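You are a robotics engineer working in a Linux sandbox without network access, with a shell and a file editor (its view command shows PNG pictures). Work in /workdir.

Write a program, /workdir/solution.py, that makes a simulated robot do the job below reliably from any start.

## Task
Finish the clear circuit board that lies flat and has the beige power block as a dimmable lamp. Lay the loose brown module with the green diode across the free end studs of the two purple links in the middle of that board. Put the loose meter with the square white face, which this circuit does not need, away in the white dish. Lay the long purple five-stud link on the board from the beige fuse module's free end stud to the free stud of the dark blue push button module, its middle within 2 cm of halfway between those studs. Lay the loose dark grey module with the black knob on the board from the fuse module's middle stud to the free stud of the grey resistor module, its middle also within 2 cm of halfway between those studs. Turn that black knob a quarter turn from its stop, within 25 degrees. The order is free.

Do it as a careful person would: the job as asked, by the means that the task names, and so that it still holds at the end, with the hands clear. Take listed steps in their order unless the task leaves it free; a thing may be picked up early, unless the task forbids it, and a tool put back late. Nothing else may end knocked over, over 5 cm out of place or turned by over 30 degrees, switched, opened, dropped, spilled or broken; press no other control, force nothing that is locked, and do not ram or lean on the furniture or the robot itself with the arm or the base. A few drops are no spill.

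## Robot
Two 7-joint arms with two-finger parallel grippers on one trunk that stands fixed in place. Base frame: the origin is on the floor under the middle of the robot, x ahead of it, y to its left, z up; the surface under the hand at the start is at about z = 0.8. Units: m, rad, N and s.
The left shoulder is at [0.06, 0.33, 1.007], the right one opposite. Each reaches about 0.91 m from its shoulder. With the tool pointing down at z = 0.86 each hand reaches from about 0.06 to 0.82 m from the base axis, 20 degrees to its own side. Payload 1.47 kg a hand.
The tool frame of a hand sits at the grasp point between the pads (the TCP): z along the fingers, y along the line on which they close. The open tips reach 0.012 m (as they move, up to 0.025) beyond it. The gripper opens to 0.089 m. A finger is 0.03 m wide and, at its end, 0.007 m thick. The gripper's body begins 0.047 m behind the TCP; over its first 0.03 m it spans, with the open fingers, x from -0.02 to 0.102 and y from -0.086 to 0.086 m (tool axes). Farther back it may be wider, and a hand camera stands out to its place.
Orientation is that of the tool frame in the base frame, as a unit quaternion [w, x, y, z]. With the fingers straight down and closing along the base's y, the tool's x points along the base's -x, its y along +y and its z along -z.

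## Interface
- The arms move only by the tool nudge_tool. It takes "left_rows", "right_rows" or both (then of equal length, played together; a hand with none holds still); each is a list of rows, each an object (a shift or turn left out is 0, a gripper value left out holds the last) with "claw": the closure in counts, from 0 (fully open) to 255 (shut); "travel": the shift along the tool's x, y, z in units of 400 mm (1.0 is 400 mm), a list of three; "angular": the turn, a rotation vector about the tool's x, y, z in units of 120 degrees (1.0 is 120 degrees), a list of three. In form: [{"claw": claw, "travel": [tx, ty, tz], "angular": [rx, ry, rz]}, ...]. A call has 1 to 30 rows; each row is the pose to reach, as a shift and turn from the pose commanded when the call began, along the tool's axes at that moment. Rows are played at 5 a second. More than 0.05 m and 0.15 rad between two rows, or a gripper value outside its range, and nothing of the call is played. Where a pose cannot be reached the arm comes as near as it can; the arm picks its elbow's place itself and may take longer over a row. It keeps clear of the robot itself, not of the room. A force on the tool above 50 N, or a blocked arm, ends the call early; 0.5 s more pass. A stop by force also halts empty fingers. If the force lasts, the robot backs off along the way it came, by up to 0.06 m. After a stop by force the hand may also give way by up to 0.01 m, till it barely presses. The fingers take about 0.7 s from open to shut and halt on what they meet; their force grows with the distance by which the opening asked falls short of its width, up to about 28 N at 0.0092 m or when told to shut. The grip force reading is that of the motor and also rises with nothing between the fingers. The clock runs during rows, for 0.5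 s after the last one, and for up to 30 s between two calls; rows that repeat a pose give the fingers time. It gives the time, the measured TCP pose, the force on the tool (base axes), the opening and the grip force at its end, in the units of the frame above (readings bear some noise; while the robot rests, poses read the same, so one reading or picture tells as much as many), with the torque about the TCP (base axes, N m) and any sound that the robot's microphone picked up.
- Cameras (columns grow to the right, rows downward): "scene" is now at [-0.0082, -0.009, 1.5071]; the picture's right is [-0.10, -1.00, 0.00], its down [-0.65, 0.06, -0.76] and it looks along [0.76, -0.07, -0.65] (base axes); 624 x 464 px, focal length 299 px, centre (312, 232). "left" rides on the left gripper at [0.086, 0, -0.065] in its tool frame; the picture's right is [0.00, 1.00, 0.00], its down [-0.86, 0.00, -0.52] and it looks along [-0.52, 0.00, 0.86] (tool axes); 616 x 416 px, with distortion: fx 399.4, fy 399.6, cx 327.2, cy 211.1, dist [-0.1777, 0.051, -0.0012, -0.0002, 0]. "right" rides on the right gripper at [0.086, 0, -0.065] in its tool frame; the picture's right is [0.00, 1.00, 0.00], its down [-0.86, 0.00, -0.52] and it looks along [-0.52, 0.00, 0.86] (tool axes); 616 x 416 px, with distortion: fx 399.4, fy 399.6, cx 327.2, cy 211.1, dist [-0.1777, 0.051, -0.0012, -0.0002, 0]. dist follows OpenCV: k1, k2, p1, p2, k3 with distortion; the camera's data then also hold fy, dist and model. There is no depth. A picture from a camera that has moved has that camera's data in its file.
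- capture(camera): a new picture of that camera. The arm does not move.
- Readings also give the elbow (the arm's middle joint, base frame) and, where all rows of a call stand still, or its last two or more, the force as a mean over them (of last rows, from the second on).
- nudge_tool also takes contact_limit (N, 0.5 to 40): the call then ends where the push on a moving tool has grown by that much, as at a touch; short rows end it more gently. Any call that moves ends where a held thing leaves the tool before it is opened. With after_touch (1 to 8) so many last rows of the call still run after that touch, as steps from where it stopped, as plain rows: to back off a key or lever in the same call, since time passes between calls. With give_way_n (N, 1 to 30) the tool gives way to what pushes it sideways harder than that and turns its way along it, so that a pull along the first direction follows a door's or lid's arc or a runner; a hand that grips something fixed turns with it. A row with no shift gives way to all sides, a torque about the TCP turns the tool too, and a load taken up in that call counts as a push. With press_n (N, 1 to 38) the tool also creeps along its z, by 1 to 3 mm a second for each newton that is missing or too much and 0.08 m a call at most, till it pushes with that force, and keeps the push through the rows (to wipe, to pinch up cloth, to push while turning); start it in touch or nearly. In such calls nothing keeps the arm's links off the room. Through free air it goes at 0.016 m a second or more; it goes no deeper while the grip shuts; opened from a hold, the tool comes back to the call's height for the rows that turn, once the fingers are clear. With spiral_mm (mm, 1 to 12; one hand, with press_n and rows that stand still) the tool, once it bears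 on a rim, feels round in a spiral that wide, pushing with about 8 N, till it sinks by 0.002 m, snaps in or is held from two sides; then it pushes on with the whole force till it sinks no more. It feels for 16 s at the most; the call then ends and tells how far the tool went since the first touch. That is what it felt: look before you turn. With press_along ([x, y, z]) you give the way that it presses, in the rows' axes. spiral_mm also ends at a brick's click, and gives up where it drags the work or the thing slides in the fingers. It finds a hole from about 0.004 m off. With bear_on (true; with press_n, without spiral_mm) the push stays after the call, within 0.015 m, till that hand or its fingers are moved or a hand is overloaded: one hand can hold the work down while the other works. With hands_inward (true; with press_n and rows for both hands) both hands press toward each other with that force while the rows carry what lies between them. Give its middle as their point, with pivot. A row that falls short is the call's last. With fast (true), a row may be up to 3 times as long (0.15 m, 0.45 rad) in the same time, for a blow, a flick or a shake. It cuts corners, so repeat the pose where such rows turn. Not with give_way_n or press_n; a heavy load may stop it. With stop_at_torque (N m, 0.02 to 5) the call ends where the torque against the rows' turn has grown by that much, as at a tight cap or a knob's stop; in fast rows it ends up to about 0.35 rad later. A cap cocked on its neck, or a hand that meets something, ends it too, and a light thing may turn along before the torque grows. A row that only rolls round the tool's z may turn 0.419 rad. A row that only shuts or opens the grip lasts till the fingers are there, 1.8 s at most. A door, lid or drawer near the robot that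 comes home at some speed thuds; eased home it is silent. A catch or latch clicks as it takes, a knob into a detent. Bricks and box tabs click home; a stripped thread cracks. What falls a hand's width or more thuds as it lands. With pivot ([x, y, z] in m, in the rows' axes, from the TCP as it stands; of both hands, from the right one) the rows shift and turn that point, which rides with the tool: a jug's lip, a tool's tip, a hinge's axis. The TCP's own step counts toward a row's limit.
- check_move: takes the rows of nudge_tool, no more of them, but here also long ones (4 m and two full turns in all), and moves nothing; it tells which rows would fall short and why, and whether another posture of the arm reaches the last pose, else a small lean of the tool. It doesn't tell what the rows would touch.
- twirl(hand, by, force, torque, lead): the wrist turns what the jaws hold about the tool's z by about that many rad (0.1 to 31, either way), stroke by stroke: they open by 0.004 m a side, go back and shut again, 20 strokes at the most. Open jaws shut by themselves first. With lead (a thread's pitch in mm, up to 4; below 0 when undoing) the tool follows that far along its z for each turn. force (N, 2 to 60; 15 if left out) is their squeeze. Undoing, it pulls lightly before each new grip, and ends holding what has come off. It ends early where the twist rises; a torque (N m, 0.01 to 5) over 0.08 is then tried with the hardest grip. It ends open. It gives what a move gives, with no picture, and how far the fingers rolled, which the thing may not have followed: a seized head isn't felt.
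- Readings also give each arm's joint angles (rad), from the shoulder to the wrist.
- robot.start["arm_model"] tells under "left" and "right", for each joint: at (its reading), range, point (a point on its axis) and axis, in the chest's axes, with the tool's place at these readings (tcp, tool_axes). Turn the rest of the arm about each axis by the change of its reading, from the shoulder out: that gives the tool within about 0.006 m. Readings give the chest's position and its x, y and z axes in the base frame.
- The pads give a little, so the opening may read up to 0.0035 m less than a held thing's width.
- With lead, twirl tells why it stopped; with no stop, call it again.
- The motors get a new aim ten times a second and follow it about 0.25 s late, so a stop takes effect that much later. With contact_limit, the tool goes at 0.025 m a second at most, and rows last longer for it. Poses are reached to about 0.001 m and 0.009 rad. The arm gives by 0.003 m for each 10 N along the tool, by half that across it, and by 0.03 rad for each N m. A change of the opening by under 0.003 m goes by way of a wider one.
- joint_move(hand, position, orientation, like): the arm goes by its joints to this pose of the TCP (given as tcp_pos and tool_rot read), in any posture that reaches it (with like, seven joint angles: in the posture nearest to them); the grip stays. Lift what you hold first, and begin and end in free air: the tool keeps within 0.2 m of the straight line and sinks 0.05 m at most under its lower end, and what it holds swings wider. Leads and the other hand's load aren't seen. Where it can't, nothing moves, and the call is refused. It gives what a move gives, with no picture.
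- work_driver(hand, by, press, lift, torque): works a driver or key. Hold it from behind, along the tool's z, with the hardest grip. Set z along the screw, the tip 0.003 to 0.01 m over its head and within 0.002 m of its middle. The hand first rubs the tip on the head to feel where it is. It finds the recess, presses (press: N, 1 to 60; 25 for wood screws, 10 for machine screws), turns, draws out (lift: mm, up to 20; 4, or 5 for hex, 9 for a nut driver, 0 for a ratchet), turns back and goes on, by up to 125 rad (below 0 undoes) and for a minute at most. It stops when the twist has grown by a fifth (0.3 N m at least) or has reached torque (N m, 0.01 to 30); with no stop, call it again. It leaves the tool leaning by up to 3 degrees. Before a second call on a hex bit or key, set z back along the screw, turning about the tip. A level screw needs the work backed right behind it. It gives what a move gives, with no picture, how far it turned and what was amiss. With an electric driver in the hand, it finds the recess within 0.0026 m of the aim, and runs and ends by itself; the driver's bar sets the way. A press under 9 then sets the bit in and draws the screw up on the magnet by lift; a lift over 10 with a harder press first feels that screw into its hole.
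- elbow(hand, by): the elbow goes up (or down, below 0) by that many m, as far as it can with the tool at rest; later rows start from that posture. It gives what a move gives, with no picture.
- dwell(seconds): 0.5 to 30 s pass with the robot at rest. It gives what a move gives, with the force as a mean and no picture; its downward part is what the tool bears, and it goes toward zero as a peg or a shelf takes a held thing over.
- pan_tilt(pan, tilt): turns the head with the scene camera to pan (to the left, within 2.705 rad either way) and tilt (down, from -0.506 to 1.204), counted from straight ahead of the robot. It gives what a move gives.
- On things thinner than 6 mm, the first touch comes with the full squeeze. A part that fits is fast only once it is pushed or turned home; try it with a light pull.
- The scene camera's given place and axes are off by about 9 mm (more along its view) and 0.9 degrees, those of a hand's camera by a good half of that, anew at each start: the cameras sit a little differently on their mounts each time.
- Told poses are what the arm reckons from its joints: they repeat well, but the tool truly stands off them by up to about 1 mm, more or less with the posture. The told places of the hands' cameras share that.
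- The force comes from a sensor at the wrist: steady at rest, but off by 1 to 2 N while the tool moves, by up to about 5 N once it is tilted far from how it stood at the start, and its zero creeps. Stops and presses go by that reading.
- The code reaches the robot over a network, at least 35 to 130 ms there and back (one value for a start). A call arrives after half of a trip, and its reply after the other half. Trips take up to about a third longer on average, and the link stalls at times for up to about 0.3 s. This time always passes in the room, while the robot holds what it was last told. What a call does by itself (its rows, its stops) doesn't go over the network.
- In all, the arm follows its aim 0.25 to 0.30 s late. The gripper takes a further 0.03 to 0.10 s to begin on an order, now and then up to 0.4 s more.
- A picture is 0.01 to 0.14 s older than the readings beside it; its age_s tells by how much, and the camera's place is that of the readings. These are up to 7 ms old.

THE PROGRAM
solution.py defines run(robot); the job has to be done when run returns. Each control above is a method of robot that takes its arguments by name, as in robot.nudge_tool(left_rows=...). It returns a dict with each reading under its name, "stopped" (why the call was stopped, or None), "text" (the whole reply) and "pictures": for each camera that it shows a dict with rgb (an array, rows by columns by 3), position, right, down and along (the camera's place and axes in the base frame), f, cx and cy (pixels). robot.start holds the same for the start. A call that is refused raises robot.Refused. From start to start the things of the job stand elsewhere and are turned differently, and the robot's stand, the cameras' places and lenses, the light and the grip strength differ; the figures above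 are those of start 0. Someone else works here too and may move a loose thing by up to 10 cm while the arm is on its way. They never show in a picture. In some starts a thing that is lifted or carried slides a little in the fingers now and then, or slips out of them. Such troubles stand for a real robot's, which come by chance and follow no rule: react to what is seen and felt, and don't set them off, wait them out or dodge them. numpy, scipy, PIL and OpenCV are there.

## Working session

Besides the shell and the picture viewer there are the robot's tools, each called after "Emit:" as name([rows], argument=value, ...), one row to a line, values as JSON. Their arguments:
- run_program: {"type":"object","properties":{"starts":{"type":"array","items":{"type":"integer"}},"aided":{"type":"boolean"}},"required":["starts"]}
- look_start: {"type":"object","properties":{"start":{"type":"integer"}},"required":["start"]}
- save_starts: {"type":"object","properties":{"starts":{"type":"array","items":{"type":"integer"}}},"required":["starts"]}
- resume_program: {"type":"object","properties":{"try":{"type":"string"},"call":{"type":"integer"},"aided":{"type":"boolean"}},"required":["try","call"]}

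Start 0 reads:
t: 0.0
left_tcp_pos: [0.3823, 0.0855, 1.1546]
left_tool_rot: [0.0, 0.0, 1.0, 0.0]
left_contact_force: [0.0, 0.0, 0.0]
left_wrist_torque: [0.0, 0.0, 0.0]
left_width: 0.0887
left_gripper_force: 0.1
left_joint angles: [0.71, -0.208, -0.051, 1.721, -0.01, 1.628, -2.484]
left_elbow: [0.0552, 0.3381, 1.3048]
right_tcp_pos: [0.3905, -0.2486, 1.113]
right_tool_rot: [0.0, 0.001, 1.0, 0.0]
right_contact_force: [0.0, 0.0, 0.0]
right_wrist_torque: [0.0, 0.0, 0.0]
right_width: 0.0887
right_gripper_force: 0.0
right_joint angles: [1.335, -0.691, -0.712, 2.028, -0.433, 1.665, -2.435]
right_elbow: [0.0571, -0.4901, 1.2581]
chest position: [-0.0, 0.0, 1.007]
chest axes: [[1.0, -0.0002, 0.0], [0.0002, 1.0, 0.0], [0.0, 0.0, 1.0]]
head pan, tilt: [-0.096, 0.709]
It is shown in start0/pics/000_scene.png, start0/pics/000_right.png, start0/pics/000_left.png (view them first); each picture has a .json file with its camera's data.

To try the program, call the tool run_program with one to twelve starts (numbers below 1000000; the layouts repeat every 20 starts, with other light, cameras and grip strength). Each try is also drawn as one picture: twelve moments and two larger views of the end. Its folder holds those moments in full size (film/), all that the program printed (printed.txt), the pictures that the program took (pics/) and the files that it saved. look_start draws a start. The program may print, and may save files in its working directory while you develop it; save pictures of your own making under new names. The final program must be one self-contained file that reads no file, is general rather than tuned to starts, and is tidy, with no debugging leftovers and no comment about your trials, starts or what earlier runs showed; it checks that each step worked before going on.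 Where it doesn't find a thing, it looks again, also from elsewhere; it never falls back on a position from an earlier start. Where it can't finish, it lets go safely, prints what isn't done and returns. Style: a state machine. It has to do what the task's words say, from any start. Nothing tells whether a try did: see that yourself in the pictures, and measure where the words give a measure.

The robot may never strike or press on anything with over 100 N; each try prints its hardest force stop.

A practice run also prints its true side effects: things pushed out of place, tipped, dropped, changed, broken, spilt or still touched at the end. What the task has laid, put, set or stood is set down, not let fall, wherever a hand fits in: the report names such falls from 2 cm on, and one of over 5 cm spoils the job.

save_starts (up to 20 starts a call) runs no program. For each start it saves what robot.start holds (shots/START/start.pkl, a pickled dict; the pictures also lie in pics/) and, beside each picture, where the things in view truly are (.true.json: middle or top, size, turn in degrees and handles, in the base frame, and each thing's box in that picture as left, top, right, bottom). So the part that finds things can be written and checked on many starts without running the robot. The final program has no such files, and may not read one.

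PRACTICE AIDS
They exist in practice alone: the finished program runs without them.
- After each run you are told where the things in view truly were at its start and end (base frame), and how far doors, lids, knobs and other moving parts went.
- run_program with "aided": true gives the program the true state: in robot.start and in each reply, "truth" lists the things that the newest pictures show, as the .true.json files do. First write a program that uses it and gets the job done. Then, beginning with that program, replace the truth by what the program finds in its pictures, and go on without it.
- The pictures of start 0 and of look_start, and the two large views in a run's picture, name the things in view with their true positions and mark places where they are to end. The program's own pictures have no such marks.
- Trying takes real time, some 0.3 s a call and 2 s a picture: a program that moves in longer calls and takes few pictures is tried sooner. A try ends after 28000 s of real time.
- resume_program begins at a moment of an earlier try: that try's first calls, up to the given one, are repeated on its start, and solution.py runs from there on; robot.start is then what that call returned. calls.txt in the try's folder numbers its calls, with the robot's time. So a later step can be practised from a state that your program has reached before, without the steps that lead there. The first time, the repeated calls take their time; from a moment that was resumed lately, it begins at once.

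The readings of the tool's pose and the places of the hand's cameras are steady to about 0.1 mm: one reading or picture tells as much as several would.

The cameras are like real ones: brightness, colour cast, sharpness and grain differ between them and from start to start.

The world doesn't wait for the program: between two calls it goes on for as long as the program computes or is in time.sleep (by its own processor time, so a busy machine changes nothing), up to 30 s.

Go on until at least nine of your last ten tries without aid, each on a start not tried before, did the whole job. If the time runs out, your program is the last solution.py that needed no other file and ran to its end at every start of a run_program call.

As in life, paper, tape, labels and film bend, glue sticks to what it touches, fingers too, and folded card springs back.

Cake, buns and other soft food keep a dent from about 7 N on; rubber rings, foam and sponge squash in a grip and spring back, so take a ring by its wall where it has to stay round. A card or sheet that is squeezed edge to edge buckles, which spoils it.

```bash
cd /workdir; ls -laR . | head -50; for f in start0/pics/*.json; do echo $f; cat $f; echo; done; nproc; free -g; python3 -c "import cv2, numpy, scipy; print(cv2.__version__, numpy.__version__, scipy.__version__)"; pip list 2>/dev/null
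```

```text
.:
total 16
drwxr-xr-x  4 agent agent 4096 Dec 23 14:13 .
drwxr-xr-x 22 root  root  4096 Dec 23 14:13 ..
drwxr-xr-x  2 agent agent 4096 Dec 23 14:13 pics
drwxr-xr-x  3 agent agent 4096 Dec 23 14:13 start0

./pics:
total 8
drwxr-xr-x 2 agent agent 4096 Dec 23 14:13 .
drwxr-xr-x 4 agent agent 4096 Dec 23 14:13 ..

./start0:
total 12
drwxr-xr-x 3 agent agent 4096 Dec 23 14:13 .
drwxr-xr-x 4 agent agent 4096 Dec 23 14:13 ..
drwxr-xr-x 2 agent agent 4096 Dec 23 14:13 pics

./start0/pics:
total 1148
drwxr-xr-x 2 agent agent   4096 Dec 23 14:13 .
drwxr-xr-x 3 agent agent   4096 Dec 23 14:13 ..
-rw-r--r-- 1 agent agent    276 Jan  1  1970 000_left.json
-rw-r--r-- 1 agent agent 320753 Jan  1  1970 000_left.png
-rw-r--r-- 1 agent agent    274 Jan  1  1970 000_right.json
-rw-r--r-- 1 agent agent 352265 Jan  1  1970 000_right.png
-rw-r--r-- 1 agent agent    200 Jan  1  1970 000_scene.json
-rw-r--r-- 1 agent agent 474494 Jan  1  1970 000_scene.png
start0/pics/000_left.json
{"position": [0.2957, 0.0854, 1.2184], "right": [-0.0001, 1.0, -0.0009], "down": [0.8566, 0.0006, 0.5159], "along": [0.5159, -0.0006, -0.8566], "f": 399.4, "cx": 327.2, "cy": 211.1, "fy": 399.6, "dist": [-0.1777, 0.051, -0.0012, -0.0002, 0], "model": "radial", "age_s": 0.034}
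start0/pics/000_right.json
{"position": [0.3045, -0.2494, 1.1782], "right": [0.0004, 1.0, -0.0015], "down": [0.8566, 0.0003, 0.516], "along": [0.516, -0.0015, -0.8566], "f": 399.4, "cx": 327.2, "cy": 211.1, "fy": 399.6, "dist": [-0.1777, 0.051, -0.0012, -0.0002, 0], "model": "radial", "age_s": 0.019}
start0/pics/000_scene.json
{"position": [-0.0082, -0.009, 1.5071], "right": [-0.0956, -0.9954, 0.0], "down": [-0.6478, 0.0622, -0.7593], "along": [0.7558, -0.0726, -0.6508], "f": 298.6, "cx": 312.0, "cy": 232.0, "age_s": 0.023}
2
               total        used        free      shared  buff/cache   available
Mem:               3           0           3           0           0           3
Swap:              0           0           0
4.12.0 2.3.5 1.16.1
```

View /workdir/start0/pics/000_scene.png

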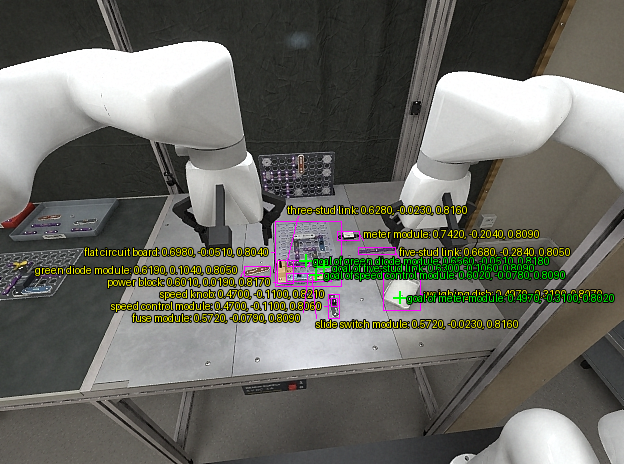

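View /workdir/start0/pics/000_right.png

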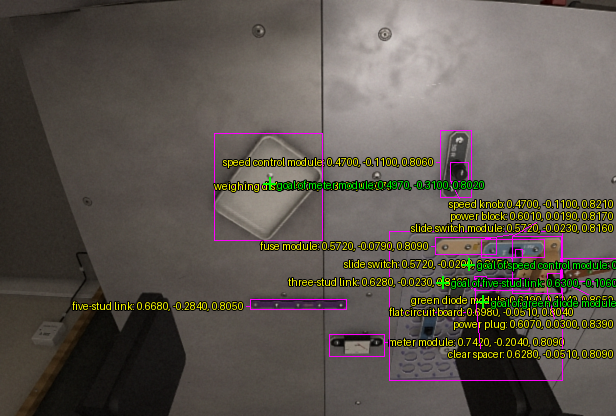

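View /workdir/start0/pics/000_left.png

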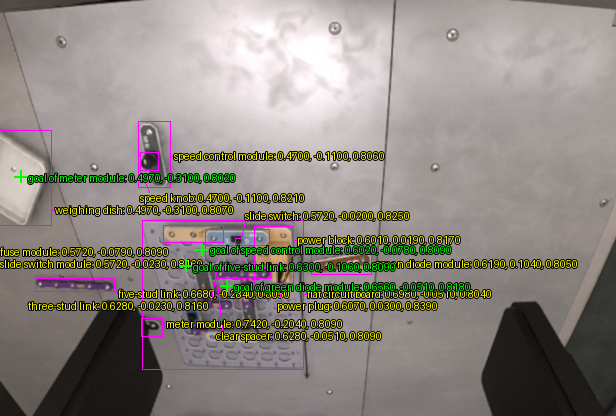

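Emit:
save_starts(starts=[0,1,2,3,4,5,6,7,8,9,10,11,12,13,14,15,16,17,18,19])

```text
shots/0: start.pkl, pics/000_scene.true.json, pics/000_right.true.json, pics/000_left.true.json
shots/1: start.pkl, pics/000_scene.true.json, pics/000_right.true.json, pics/000_left.true.json
shots/2: start.pkl, pics/000_scene.true.json, pics/000_right.true.json, pics/000_left.true.json
shots/3: start.pkl, pics/000_scene.true.json, pics/000_right.true.json, pics/000_left.true.json
shots/4: start.pkl, pics/000_scene.true.json, pics/000_right.true.json, pics/000_left.true.json
shots/5: start.pkl, pics/000_scene.true.json, pics/000_right.true.json, pics/000_left.true.json
shots/6: start.pkl, pics/000_scene.true.json, pics/000_right.true.json, pics/000_left.true.json
shots/7: start.pkl, pics/000_scene.true.json, pics/000_right.true.json, pics/000_left.true.json
shots/8: start.pkl, pics/000_scene.true.json, pics/000_right.true.json, pics/000_left.true.json
shots/9: start.pkl, pics/000_scene.true.json, pics/000_right.true.json, pics/000_left.true.json
shots/10: start.pkl, pics/000_scene.true.json, pics/000_right.true.json, pics/000_left.true.json
shots/11: start.pkl, pics/000_scene.true.json, pics/000_right.true.json, pics/000_left.true.json
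shots/12: start.pkl, pics/000_scene.true.json, pics/000_right.true.json, pics/000_left.true.json
shots/13: start.pkl, pics/000_scene.true.json, pics/000_right.true.json, pics/000_left.true.json
shots/14: start.pkl, pics/000_scene.true.json, pics/000_right.true.json, pics/000_left.true.json
shots/15: start.pkl, pics/000_scene.true.json, pics/000_right.true.json, pics/000_left.true.json
shots/16: start.pkl, pics/000_scene.true.json, pics/000_right.true.json, pics/000_left.true.json
shots/17: start.pkl, pics/000_scene.true.json, pics/000_right.true.json, pics/000_left.true.json
shots/18: start.pkl, pics/000_scene.true.json, pics/000_right.true.json, pics/000_left.true.json
shots/19: start.pkl, pics/000_scene.true.json, pics/000_right.true.json, pics/000_left.true.json
```

```bash
cd /workdir; ls shots/0 shots/0/pics; cat shots/0/pics/000_scene.true.json; echo; cat shots/0/pics/000_right.true.json; python3 -c "
import pickle
d=pickle.load(open('shots/0/start.pkl','rb'))
for k,v in d.items():
    if k=='pictures':
        for c,p in v.items(): print(c,{a:(b if a!='rgb' else b.shape) for a,b in p.items()})
    else: print(repr(k),repr(v))
"
```

```text
shots/0:
pics
start.pkl

shots/0/pics:
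000_left.json
000_left.png
000_left.true.json
000_right.json
000_right.png
000_right.true.json
000_scene.json
000_scene.png
000_scene.true.json
{"time_s": 0.0, "things": [{"name": "green diode module", "centre": [0.619, 0.104, 0.805], "size": [0.077, 0.021, 0.011], "yaw": 102.0, "tilt": 0, "foot_top_z": [0.8, 0.811], "box": [244, 266, 270, 276]}, {"name": "middle diode gap", "top": [0.656, -0.051, 0.818], "size": [0.023, 0.079], "yaw": -90.0}, {"name": "meter module", "centre": [0.742, -0.204, 0.809], "size": [0.077, 0.029, 0.019], "yaw": -90.0, "tilt": 0, "foot_top_z": [0.8, 0.819], "box": [337, 231, 359, 240]}, {"name": "weighing dish", "top": [0.497, -0.31, 0.802], "size": [0.1, 0.064], "yaw": 141.0}, {"name": "five-stud link", "centre": [0.668, -0.284, 0.805], "size": [0.126, 0.014, 0.01], "yaw": -90.0, "tilt": 0, "foot_top_z": [0.8, 0.81], "box": [358, 247, 395, 254]}, {"name": "flat circuit board", "centre": [0.698, -0.051, 0.804], "size": [0.196, 0.28, 0.007], "yaw": -90.0, "tilt": 0, "foot_top_z": [0.8, 0.807], "box": [275, 221, 341, 286]}, {"name": "speed control module", "centre": [0.47, -0.11, 0.806], "size": [0.077, 0.021, 0.012], "yaw": 0.0, "tilt": 0, "foot_top_z": [0.8, 0.812], "box": [328, 294, 339, 318]}, {"name": "speed knob", "centre": [0.47, -0.11, 0.821], "handles": [[0.47, -0.11, 0.823]], "moves": "turns", "axis": [0.0, 0.0, -1.0], "pivot": [0.47, -0.11, 0.822], "now": 0.0, "shut_open": [0.0, 180.0], "box": [331, 298, 337, 306]}, {"name": "weighing dish", "centre": [0.497, -0.31, 0.807], "size": [0.11, 0.075, 0.014], "yaw": 141.0, "tilt": 0, "foot_top_z": [0.8, 0.814], "box": [383, 273, 420, 310]}, {"name": "power plug", "centre": [0.607, 0.03, 0.839], "size": [0.008, 0.008, 0.038], "yaw": -90.0, "tilt": 0, "foot_top_z": [0.82, 0.858]}, {"name": "fuse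 module", "centre": [0.572, -0.079, 0.809], "size": [0.077, 0.021, 0.01], "yaw": -90.0, "tilt": 0, "foot_top_z": [0.804, 0.814], "box": [307, 273, 331, 281]}, {"name": "slide switch", "centre": [0.572, -0.02, 0.825], "handles": [[0.572, -0.02, 0.825]], "moves": "slides", "axis": [0.0, -1.0, 0.0], "now": 0.0, "shut_open": [0.0, 0.006]}, {"name": "slide switch module", "centre": [0.572, -0.023, 0.816], "size": [0.077, 0.021, 0.01], "yaw": -90.0, "tilt": 0, "foot_top_z": [0.811, 0.821], "box": [286, 273, 312, 281]}, {"name": "power block", "centre": [0.601, 0.019, 0.817], "size": [0.047, 0.077, 0.026], "yaw": -90.0, "tilt": 0, "foot_top_z": [0.804, 0.83], "box": [277, 260, 293, 283]}, {"name": "three-stud link", "centre": [0.628, -0.023, 0.816], "size": [0.07, 0.014, 0.01], "yaw": -90.0, "tilt": 0, "foot_top_z": [0.811, 0.821], "box": [287, 260, 309, 266]}, {"name": "clear spacer", "centre": [0.628, -0.051, 0.809], "size": [0.014, 0.014, 0.01], "yaw": -90.0, "tilt": 0, "foot_top_z": [0.804, 0.814]}]}
{"time_s": 0.0, "things": [{"name": "green diode module", "centre": [0.619, 0.104, 0.805], "size": [0.077, 0.021, 0.011], "yaw": 102.0, "tilt": 0, "foot_top_z": [0.8, 0.811], "box": [560, 258, 616, 281]}, {"name": "middle diode gap", "top": [0.656, -0.051, 0.818], "size": [0.023, 0.079], "yaw": -90.0}, {"name": "meter module", "centre": [0.742, -0.204, 0.809], "size": [0.077, 0.029, 0.019], "yaw": -90.0, "tilt": 0, "foot_top_z": [0.8, 0.819], "box": [329, 334, 384, 356]}, {"name": "weighing dish", "top": [0.497, -0.31, 0.802], "size": [0.1, 0.064], "yaw": 141.0}, {"name": "five-stud link", "centre": [0.668, -0.284, 0.805], "size": [0.126, 0.014, 0.01], "yaw": -90.0, "tilt": 0, "foot_top_z": [0.8, 0.81], "box": [250, 299, 346, 309]}, {"name": "flat circuit board", "centre": [0.698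, -0.051, 0.804], "size": [0.196, 0.28, 0.007], "yaw": -90.0, "tilt": 0, "foot_top_z": [0.8, 0.807], "box": [389, 231, 562, 380]}, {"name": "speed control module", "centre": [0.47, -0.11, 0.806], "size": [0.077, 0.021, 0.012], "yaw": 0.0, "tilt": 0, "foot_top_z": [0.8, 0.812], "box": [440, 130, 471, 197]}, {"name": "speed knob", "centre": [0.47, -0.11, 0.821], "handles": [[0.47, -0.11, 0.823]], "moves": "turns", "axis": [0.0, 0.0, -1.0], "pivot": [0.47, -0.11, 0.822], "now": 0.0, "shut_open": [0.0, 180.0], "box": [450, 162, 468, 181]}, {"name": "weighing dish", "centre": [0.497, -0.31, 0.807], "size": [0.11, 0.075, 0.014], "yaw": 141.0, "tilt": 0, "foot_top_z": [0.8, 0.814], "box": [214, 133, 322, 240]}, {"name": "power plug", "centre": [0.607, 0.03, 0.839], "size": [0.008, 0.008, 0.038], "yaw": -90.0, "tilt": 0, "foot_top_z": [0.82, 0.858], "box": [547, 273, 562, 293]}, {"name": "fuse module", "centre": [0.572, -0.079, 0.809], "size": [0.077, 0.021, 0.01], "yaw": -90.0, "tilt": 0, "foot_top_z": [0.804, 0.814], "box": [435, 237, 496, 254]}, {"name": "slide switch", "centre": [0.572, -0.02, 0.825], "handles": [[0.572, -0.02, 0.825]], "moves": "slides", "axis": [0.0, -1.0, 0.0], "now": 0.0, "shut_open": [0.0, 0.006], "box": [515, 249, 522, 257]}, {"name": "slide switch module", "centre": [0.572, -0.023, 0.816], "size": [0.077, 0.021, 0.01], "yaw": -90.0, "tilt": 0, "foot_top_z": [0.811, 0.821], "box": [481, 239, 544, 257]}, {"name": "power block", "centre": [0.601, 0.019, 0.817], "size": [0.047, 0.077, 0.026], "yaw": -90.0, "tilt": 0, "foot_top_z": [0.804, 0.83], "box": [512, 236, 561, 293]}, {"name": "three-stud link", "centre": [0.628, -0.023, 0.816], "size": [0.07, 0.014, 0.01], "yaw": -90.0, "tilt": 0, "foot_top_z": [0.811, 0.821], "box": [475, 278, 529, 290]}, {"name":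 "clear spacer", "centre": [0.628, -0.051, 0.809], "size": [0.014, 0.014, 0.01], "yaw": -90.0, "tilt": 0, "foot_top_z": [0.804, 0.814], "box": [474, 276, 486, 285]}]}'stopped' None
'text' 't: 0.0\nleft_tcp_pos: [0.3823, 0.0855, 1.1546]\nleft_tool_rot: [0.0, 0.0, 1.0, 0.0]\nleft_contact_force: [0.0, 0.0, 0.0]\nleft_wrist_torque: [0.0, 0.0, 0.0]\nleft_width: 0.0887\nleft_gripper_force: 0.1\nleft_joint angles: [0.71, -0.208, -0.051, 1.721, -0.01, 1.628, -2.484]\nleft_elbow: [0.0552, 0.3381, 1.3048]\nright_tcp_pos: [0.3905, -0.2486, 1.113]\nright_tool_rot: [0.0, 0.001, 1.0, 0.0]\nright_contact_force: [0.0, 0.0, 0.0]\nright_wrist_torque: [0.0, 0.0, 0.0]\nright_width: 0.0887\nright_gripper_force: 0.0\nright_joint angles: [1.335, -0.691, -0.712, 2.028, -0.433, 1.665, -2.435]\nright_elbow: [0.0571, -0.4901, 1.2581]\nchest position: [-0.0, 0.0, 1.007]\nchest axes: [[1.0, -0.0002, 0.0], [0.0002, 1.0, 0.0], [0.0, 0.0, 1.0]]\nhead pan, tilt: [-0.096, 0.709]'
't' 0.0
'left_tcp_pos' [0.3823, 0.0855, 1.1546]
'left_tool_rot' [0.0, 0.0, 1.0, 0.0]
'left_contact_force' [0.0, 0.0, 0.0]
'left_wrist_torque' [0.0, 0.0, 0.0]
'left_width' 0.0887
'left_gripper_force' 0.1
'left_joint angles' [0.71, -0.208, -0.051, 1.721, -0.01, 1.628, -2.484]
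'left_elbow' [0.0552, 0.3381, 1.3048]
'right_tcp_pos' [0.3905, -0.2486, 1.113]
'right_tool_rot' [0.0, 0.001, 1.0, 0.0]
'right_contact_force' [0.0, 0.0, 0.0]
'right_wrist_torque' [0.0, 0.0, 0.0]
'right_width' 0.0887
'right_gripper_force' 0.0
'right_joint angles' [1.335, -0.691, -0.712, 2.028, -0.433, 1.665, -2.435]
'right_elbow' [0.0571, -0.4901, 1.2581]
'chest position' [-0.0, 0.0, 1.007]
'chest axes' [[1.0, -0.0002, 0.0], [0.0002, 1.0, 0.0], [0.0, 0.0, 1.0]]
'head pan, tilt' [-0.096, 0.709]
scene {'position': array([-0.0082, -0.009 ,  1.5071]), 'right': array([-0.0956, -0.9954,  0.    ]), 'down': array([-0.6478,  0.0622, -0.7593]), 'along': array([ 0.7558, -0.0726, -0.6508]), 'f': 298.6, 'cx': 312.0, 'cy': 232.0, 'age_s': 0.023, 'rgb': (464, 624, 3)}
right {'position': array([ 0.3045, -0.2494,  1.1782]), 'right': array([ 4.0e-04,  1.0e+00, -1.5e-03]), 'down': array([8.566e-01, 3.000e-04, 5.160e-01]), 'along': array([ 0.516 , -0.0015, -0.8566]), 'f': 399.4, 'cx': 327.2, 'cy': 211.1, 'fy': 399.6, 'dist': array([-0.1777,  0.051 , -0.0012, -0.0002,  0.    ]), 'model': 'radial', 'age_s': 0.019, 'rgb': (416, 616, 3)}
left {'position': array([0.2957, 0.0854, 1.2184]), 'right': array([-1.e-04,  1.e+00, -9.e-04]), 'down': array([8.566e-01, 6.000e-04, 5.159e-01]), 'along': array([ 5.159e-01, -6.000e-04, -8.566e-01]), 'f': 399.4, 'cx': 327.2, 'cy': 211.1, 'fy': 399.6, 'dist': array([-0.1777,  0.051 , -0.0012, -0.0002,  0.    ]), 'model': 'radial', 'age_s': 0.034, 'rgb': (416, 616, 3)}
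'arm_model' {'left': {'at': [0.70948, -0.20787, -0.05114, 1.72142, -0.01065, 1.62804, -2.48291], 'range': [[-3.05433, 3.05433], [-2.02458, 2.05949], [-3.05433, 3.05433], [-0.05236, 3.15905], [-3.05433, 3.05433], [-1.65806, 3.10669], [-3.05433, 3.05433]], 'point': [[0.06, 0.33, 0.0], [0.06, 0.33, 0.0], [0.0141, 0.3694, 0.2867], [0.0548, 0.338, 0.2975], [0.3222, 0.132, 0.3944], [0.3222, 0.132, 0.3944], [0.3822, 0.0855, 0.2974]], 'axis': [[0.0, 0.0, -1.0], [0.6514, 0.7587, 0.0], [0.1566, -0.1345, -0.9785], [0.6126, 0.7903, -0.0106], [-0.7894, 0.6112, -0.057], [0.6122, 0.7907, 0.0], [0.0002, -0.0001, 1.0]], 'slides': [False, False, False, False, False, False, False], 'tcp': [0.3822, 0.0856, 0.1476], 'tool_axes': [[-1.0, 0.0001, 0.0002], [0.0001, 1.0, 0.0001], [-0.0002, 0.0001, -1.0]]}, 'right': {'at': [1.33605, -0.69132, -0.71262, 2.02807, -0.43232, 1.66435, -2.43491], 'range': [[-3.05433, 3.05433], [-2.02458, 2.05949], [-3.05433, 3.05433], [-0.05236, 3.15905], [-3.05433, 3.05433], [-1.65806, 3.10669], [-3.05433, 3.05433]], 'point': [[0.06, -0.33, 0.0], [0.06, -0.33, 0.0], [0.0165, -0.5117, 0.2257], [0.0571, -0.4899, 0.251], [0.3327, -0.2976, 0.3529], [0.3327, -0.2976, 0.3529], [0.3905, -0.2484, 0.2558]], 'axis': [[0.0, 0.0, 1.0], [-0.9726, 0.2326, 0.0], [-0.1483, -0.6201, 0.7704], [-0.6187, 0.6659, 0.4169], [0.7577, 0.6459, 0.0928], [-0.6487, 0.761, -0.0002], [-0.0003, -0.0006, -1.0]], 'slides': [False, False, False, False, False, False, False], 'tcp': [0.3904, -0.2485, 0.106], 'tool_axes': [[-1.0, 0.0007, 0.0003], [0.0007, 1.0, -0.0006], [-0.0003, -0.0006, -1.0]]}}
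```

```bash
cd /workdir; mkdir -p dev; cat > dev/tab.py <<'E'
import json,glob,pickle,sys
for s in range(20):
    T={}
    for f in glob.glob(f'shots/{s}/pics/*.true.json'):
        for t in json.load(open(f))['things']:
            T[t['name']+('_top' if 'top' in t else '')]=t
    d=pickle.load(open(f'shots/{s}/start.pkl','rb'))
    print('---',s,d['left_tcp_pos'],d['right_tcp_pos'],d['chest position'],d['head pan, tilt'],d['pictures']['left']['f'],d['pictures']['right']['f'],d['pictures']['scene']['f'])
    for k,t in sorted(T.items()):
        if k in ('power plug','slide switch','weighing dish_top') and s>0: continue
        print('   ',k,t.get('centre',t.get('top')),t.get('yaw'),t.get('size') , t.get('now',''))
E
python3 dev/tab.py | head -150
python3 - <<'E'
from PIL import Image
for c in ['scene']:
    for k in range(2):
        W=Image.new('RGB',(3*624,2*464))
        for i in range(6):
            W.paste(Image.open(f'/workdir/shots/{k*6+i}/pics/000_{c}.png'),((i%3)*624,(i//3)*464))
        W.save(f'/workdir/dev/m_{c}{k}.png')
E
```

```text
--- 0 [0.3823, 0.0855, 1.1546] [0.3905, -0.2486, 1.113] [-0.0, 0.0, 1.007] [-0.096, 0.709] 399.4 399.4 298.6
    clear spacer [0.628, -0.051, 0.809] -90.0 [0.014, 0.014, 0.01] 
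    five-stud link [0.668, -0.284, 0.805] -90.0 [0.126, 0.014, 0.01] 
    flat circuit board [0.698, -0.051, 0.804] -90.0 [0.196, 0.28, 0.007] 
    fuse module [0.572, -0.079, 0.809] -90.0 [0.077, 0.021, 0.01] 
    green diode module [0.619, 0.104, 0.805] 102.0 [0.077, 0.021, 0.011] 
    meter module [0.742, -0.204, 0.809] -90.0 [0.077, 0.029, 0.019] 
    middle diode gap_top [0.656, -0.051, 0.818] -90.0 [0.023, 0.079] 
    power block [0.601, 0.019, 0.817] -90.0 [0.047, 0.077, 0.026] 
    power plug [0.607, 0.03, 0.839] -90.0 [0.008, 0.008, 0.038] 
    slide switch [0.572, -0.02, 0.825] None None 0.0
    slide switch module [0.572, -0.023, 0.816] -90.0 [0.077, 0.021, 0.01] 
    speed control module [0.47, -0.11, 0.806] 0.0 [0.077, 0.021, 0.012] 
    speed knob [0.47, -0.11, 0.821] None None 0.0
    three-stud link [0.628, -0.023, 0.816] -90.0 [0.07, 0.014, 0.01] 
    weighing dish [0.497, -0.31, 0.807] 141.0 [0.11, 0.075, 0.014] 
    weighing dish_top [0.497, -0.31, 0.802] 141.0 [0.1, 0.064] 
--- 1 [0.3893, 0.0399, 1.1007] [0.3742, -0.2726, 1.1373] [0.0001, -0.0001, 1.007] [-0.024, 0.764] 399.4 399.4 272.8
    clear spacer [0.528, -0.051, 0.809] -90.0 [0.014, 0.014, 0.01] 
    five-stud link [0.595, -0.242, 0.805] -90.0 [0.126, 0.014, 0.01] 
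    flat circuit board [0.598, -0.051, 0.804] -90.0 [0.196, 0.28, 0.007] 
    fuse module [0.472, -0.079, 0.809] -90.0 [0.077, 0.021, 0.01] 
    green diode module [0.51, 0.125, 0.805] -107.0 [0.077, 0.021, 0.011] 
    meter module [0.642, -0.204, 0.809] -90.0 [0.077, 0.029, 0.019] 
    middle diode gap_top [0.556, -0.051, 0.818] -90.0 [0.023, 0.079] 
    power block [0.501, 0.019, 0.817] -90.0 [0.047, 0.077, 0.026] 
    slide switch module [0.472, -0.023, 0.816] -90.0 [0.077, 0.021, 0.01] 
    speed control module [0.37, -0.11, 0.806] 0.0 [0.077, 0.021, 0.012] 
    speed knob [0.37, -0.11, 0.821] None None 0.0
    three-stud link [0.528, -0.023, 0.816] -90.0 [0.07, 0.014, 0.01] 
    two-stud link [0.542, -0.023, 0.809] 0.0 [0.042, 0.014, 0.01] 
--- 2 [0.4004, 0.5417, 1.0806] [0.36, -0.2923, 1.1485] [-0.0002, 0.0001, 1.0071] [0.127, 0.89] 399.4 399.4 316.2
    battery block [0.579, 0.764, 0.816] -90.0 [0.047, 0.077, 0.024] 
    fan [0.635, 0.806, 0.84] None None -0.0
    fan motor module [0.635, 0.806, 0.819] 180.0 [0.077, 0.021, 0.029] 
    five-stud link [0.63, -0.226, 0.805] -90.0 [0.126, 0.014, 0.01] 
    flat circuit board [0.648, -0.051, 0.804] -90.0 [0.196, 0.28, 0.007] 
    fuse module [0.522, -0.079, 0.809] -90.0 [0.077, 0.021, 0.01] 
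    green diode module [0.562, 0.118, 0.805] -115.0 [0.077, 0.021, 0.011] 
    meter module [0.692, -0.204, 0.809] -90.0 [0.077, 0.029, 0.019] 
    middle diode gap_top [0.606, -0.051, 0.818] -90.0 [0.023, 0.079] 
    reed switch module [0.551, 0.722, 0.817] -90.0 [0.077, 0.021, 0.011] 
    speed control module [0.42, -0.11, 0.806] 0.0 [0.077, 0.021, 0.012] 
    speed knob [0.42, -0.11, 0.821] None None 0.0
    three-stud link [0.579, 0.806, 0.816] 0.0 [0.07, 0.014, 0.01] 
    weighing dish [0.301, -0.134, 0.807] -115.0 [0.11, 0.075, 0.014] 
--- 3 [0.3722, 0.1238, 1.1664] [0.3688, -0.2808, 1.0772] [0.0, -0.0, 1.0072] [-0.274, 0.873] 399.4 399.4 243.7
    clear spacer [0.628, -0.051, 0.809] -90.0 [0.014, 0.014, 0.01] 
    five-stud link [0.672, -0.24, 0.805] -90.0 [0.126, 0.014, 0.01] 
    flat circuit board [0.698, -0.051, 0.804] -90.0 [0.196, 0.28, 0.007] 
    fuse module [0.572, -0.079, 0.809] -90.0 [0.077, 0.021, 0.01] 
    green diode module [0.613, 0.164, 0.805] 4.0 [0.077, 0.021, 0.011] 
    meter module [0.742, -0.204, 0.809] -90.0 [0.077, 0.029, 0.019] 
    middle diode gap_top [0.656, -0.051, 0.818] -90.0 [0.023, 0.079] 
    power block [0.601, 0.019, 0.817] -90.0 [0.047, 0.077, 0.026] 
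    resistor module [0.656, -0.079, 0.81] 180.0 [0.077, 0.021, 0.012] 
    slide switch module [0.572, -0.023, 0.816] -90.0 [0.077, 0.021, 0.01] 
    speed control module [0.47, -0.11, 0.806] 0.0 [0.077, 0.021, 0.012] 
    speed knob [0.47, -0.11, 0.821] None None 0.0
    weighing dish [0.359, -0.166, 0.807] -94.0 [0.11, 0.075, 0.014] 
--- 4 [0.4001, 0.5417, 1.0745] [0.394, -0.2423, 1.0863] [-0.0, -0.0, 1.0068] [-0.377, 0.773] 399.4 399.4 309.8
    five-stud link [0.798, -0.249, 0.805] -90.0 [0.126, 0.014, 0.01] 
    flat circuit board [0.798, -0.051, 0.804] -90.0 [0.196, 0.28, 0.007] 
    fuse module [0.672, -0.079, 0.809] -90.0 [0.077, 0.021, 0.01] 
    green diode module [0.7, 0.15, 0.805] 0.0 [0.077, 0.021, 0.011] 
    meter module [0.842, -0.204, 0.809] -90.0 [0.077, 0.029, 0.019] 
    middle diode gap_top [0.756, -0.051, 0.818] -90.0 [0.023, 0.079] 
    reed switch module [0.701, 0.722, 0.817] -90.0 [0.077, 0.021, 0.011] 
    slide switch module [0.672, -0.023, 0.816] -90.0 [0.077, 0.021, 0.01] 
    speed control module [0.57, -0.11, 0.806] 0.0 [0.077, 0.021, 0.012] 
    speed knob [0.57, -0.11, 0.821] None None 0.0
    weighing dish [0.468, -0.444, 0.807] 3.0 [0.11, 0.075, 0.014] 
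--- 5 [0.3707, 0.127, 1.1435] [0.3342, -0.204, 1.1735] [0.0, -0.0002, 1.0071] [-0.127, 1.014] 399.4 399.4 291.7
    five-stud link [0.614, -0.203, 0.805] -90.0 [0.126, 0.014, 0.01] 
    flat circuit board [0.648, -0.001, 0.804] -90.0 [0.196, 0.28, 0.007] 
    fuse module [0.522, -0.029, 0.809] -90.0 [0.077, 0.021, 0.01] 
    green diode module [0.563, 0.169, 0.805] 31.0 [0.077, 0.021, 0.011] 
    meter module [0.692, -0.154, 0.809] -90.0 [0.077, 0.029, 0.019] 
    middle diode gap_top [0.606, -0.001, 0.818] -90.0 [0.023, 0.079] 
    power block [0.551, 0.069, 0.817] -90.0 [0.047, 0.077, 0.026] 
    slide switch module [0.523, 0.027, 0.816] -90.0 [0.077, 0.021, 0.01] 
    speed control module [0.42, -0.06, 0.806] 0.0 [0.077, 0.021, 0.012] 
    speed knob [0.42, -0.06, 0.821] None None 0.0
    three-stud link [0.579, 0.027, 0.816] -90.0 [0.07, 0.014, 0.01] 
    two-stud link [0.593, 0.027, 0.809] 0.0 [0.042, 0.014, 0.01] 
    weighing dish [0.42, -0.36, 0.807] 34.0 [0.11, 0.075, 0.014] 
--- 6 [0.3769, 0.1086, 1.1709] [0.3441, -0.187, 1.1317] [-0.0, 0.0001, 1.0069] [-0.133, 0.695] 399.4 399.4 285.9
    five-stud link [0.72, -0.178, 0.805] -90.0 [0.126, 0.014, 0.01] 
    flat circuit board [0.748, 0.049, 0.804] -90.0 [0.196, 0.28, 0.007] 
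    fuse module [0.622, 0.021, 0.809] -90.0 [0.077, 0.021, 0.01] 
    green diode module [0.667, 0.226, 0.805] 103.0 [0.077, 0.021, 0.011] 
    meter module [0.792, -0.104, 0.809] -90.0 [0.077, 0.029, 0.019] 
    middle diode gap_top [0.706, 0.049, 0.818] -90.0 [0.023, 0.079] 
    slide switch module [0.622, 0.077, 0.816] -90.0 [0.077, 0.021, 0.01] 
    speed control module [0.52, -0.01, 0.806] 0.0 [0.077, 0.021, 0.012] 
    speed knob [0.52, -0.01, 0.821] None None 0.0
    weighing dish [0.579, -0.364, 0.807] 49.0 [0.11, 0.075, 0.014] 
--- 7 [0.41, 0.5248, 1.0539] [0.3601, -0.2906, 1.1227] [-0.0001, 0.0001, 1.0072] [-0.187, 0.913] 399.4 399.4 308.3
    battery block [0.729, 0.714, 0.816] -90.0 [0.047, 0.077, 0.024] 
    five-stud link [0.78, -0.32, 0.805] -90.0 [0.126, 0.014, 0.01] 
    flat circuit board [0.798, -0.101, 0.804] -90.0 [0.196, 0.28, 0.007] 
    green diode module [0.698, 0.066, 0.805] 92.0 [0.077, 0.021, 0.011] 
    meter module [0.842, -0.254, 0.809] -90.0 [0.077, 0.029, 0.019] 
    middle diode gap_top [0.756, -0.101, 0.818] -90.0 [0.023, 0.079] 
    reed switch module [0.701, 0.672, 0.817] -90.0 [0.077, 0.021, 0.011] 
    speed control module [0.57, -0.16, 0.806] 0.0 [0.077, 0.021, 0.012] 
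    speed knob [0.57, -0.16, 0.821] None None 0.0
    three-stud link [0.757, 0.672, 0.816] -90.0 [0.07, 0.014, 0.01] 
    weighing dish [0.538, -0.296, 0.807] 164.0 [0.11, 0.075, 0.014] 
--- 8 [0.457, 0.0723, 1.1462] [0.3115, -0.238, 1.1764] [-0.0001, 0.0, 1.0071] [-0.127, 1.052] 399.4 399.4 267.5
    five-stud link [0.63, -0.27, 0.805] -90.0 [0.126, 0.014, 0.01] 
    flat circuit board [0.648, -0.051, 0.804] -90.0 [0.196, 0.28, 0.007] 
    fuse module [0.522, -0.079, 0.809] -90.0 [0.077, 0.021, 0.01] 
    green diode module [0.564, 0.167, 0.805] 92.0 [0.077, 0.021, 0.011] 
    meter module [0.692, -0.204, 0.809] -90.0 [0.077, 0.029, 0.019] 
    middle diode gap_top [0.606, -0.051, 0.818] -90.0 [0.023, 0.079] 
    power block [0.55, 0.019, 0.817] -90.0 [0.047, 0.077, 0.026] 
    slide switch module [0.522, -0.023, 0.816] -90.0 [0.077, 0.021, 0.01] 
    speed control module [0.42, -0.11, 0.806] 0.0 [0.077, 0.021, 0.012] 
    speed knob [0.42, -0.11, 0.821] None None 0.0
    three-stud link [0.578, -0.023, 0.816] -90.0 [0.07, 0.014, 0.01] 
    two-stud link [0.592, -0.023, 0.809] 0.0 [0.042, 0.014, 0.01] 
    weighing dish [0.354, -0.264, 0.807] -85.0 [0.11, 0.075, 0.014] 
--- 9 [0.3649, 0.1419, 1.097] [0.3217, -0.2234, 1.1584] [-0.0001, -0.0, 1.0071] [-0.152, 0.799] 399.4 399.4 269.7
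    five-stud link [0.661, -0.179, 0.805] -90.0 [0.126, 0.014, 0.01] 
    flat circuit board [0.698, -0.001, 0.804] -90.0 [0.196, 0.28, 0.007] 
    fuse module [0.572, -0.029, 0.809] -90.0 [0.077, 0.021, 0.01] 
    green diode module [0.6, 0.2, 0.805] 0.0 [0.077, 0.021, 0.011] 
    meter module [0.742, -0.154, 0.809] -90.0 [0.077, 0.029, 0.019] 
    middle diode gap_top [0.656, -0.001, 0.818] -90.0 [0.023, 0.079] 
    power block [0.601, 0.069, 0.817] -90.0 [0.047, 0.077, 0.026] 
    slide switch module [0.573, 0.027, 0.816] -90.0 [0.077, 0.021, 0.01] 
    speed control module [0.47, -0.06, 0.806] 0.0 [0.077, 0.021, 0.012] 
    speed knob [0.47, -0.06, 0.821] None None 0.0
    supply switch [0.306, 0.066, 0.705] None None -12.0
    three-stud link [0.629, 0.027, 0.816] -90.0 [0.07, 0.014, 0.01] 
    weighing dish [0.474, -0.275, 0.807] 60.0 [0.11, 0.075, 0.014] 
--- 10 [0.3889, 0.038, 1.054] [0.3616, -0.2887, 1.094] [0.0003, -0.0003, 1.0071] [-0.375, 0.99] 399.4 399.4 282.5
    clear spacer [0.578, -0.051, 0.809] -90.0 [0.014, 0.014, 0.01] 
    five-stud link [0.612, -0.283, 0.805] -90.0 [0.126, 0.014, 0.01] 
    flat circuit board [0.648, -0.051, 0.804] -90.0 [0.196, 0.28, 0.007] 
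    fuse module [0.522, -0.079, 0.809] -90.0 [0.077, 0.021, 0.01] 
    green diode module [0.533, 0.139, 0.805] -147.0 [0.077, 0.021, 0.011] 
    meter module [0.692, -0.204, 0.809] -90.0 [0.077, 0.029, 0.019] 
    middle diode gap_top [0.606, -0.051, 0.818] -90.0 [0.023, 0.079] 
    power block [0.551, 0.019, 0.817] -90.0 [0.047, 0.077, 0.026] 
    slide switch module [0.522, -0.023, 0.816] -90.0 [0.077, 0.021, 0.01] 
    speed control module [0.42, -0.11, 0.806] 0.0 [0.077, 0.021, 0.012] 
    speed knob [0.42, -0.11, 0.821] None None 0.0
    three-stud link [0.578, -0.023, 0.816] -90.0 [0.07, 0.014, 0.01] Exception ignored on flushing sys.stdout:
BrokenPipeError: [Errno 32] Broken pipe
```

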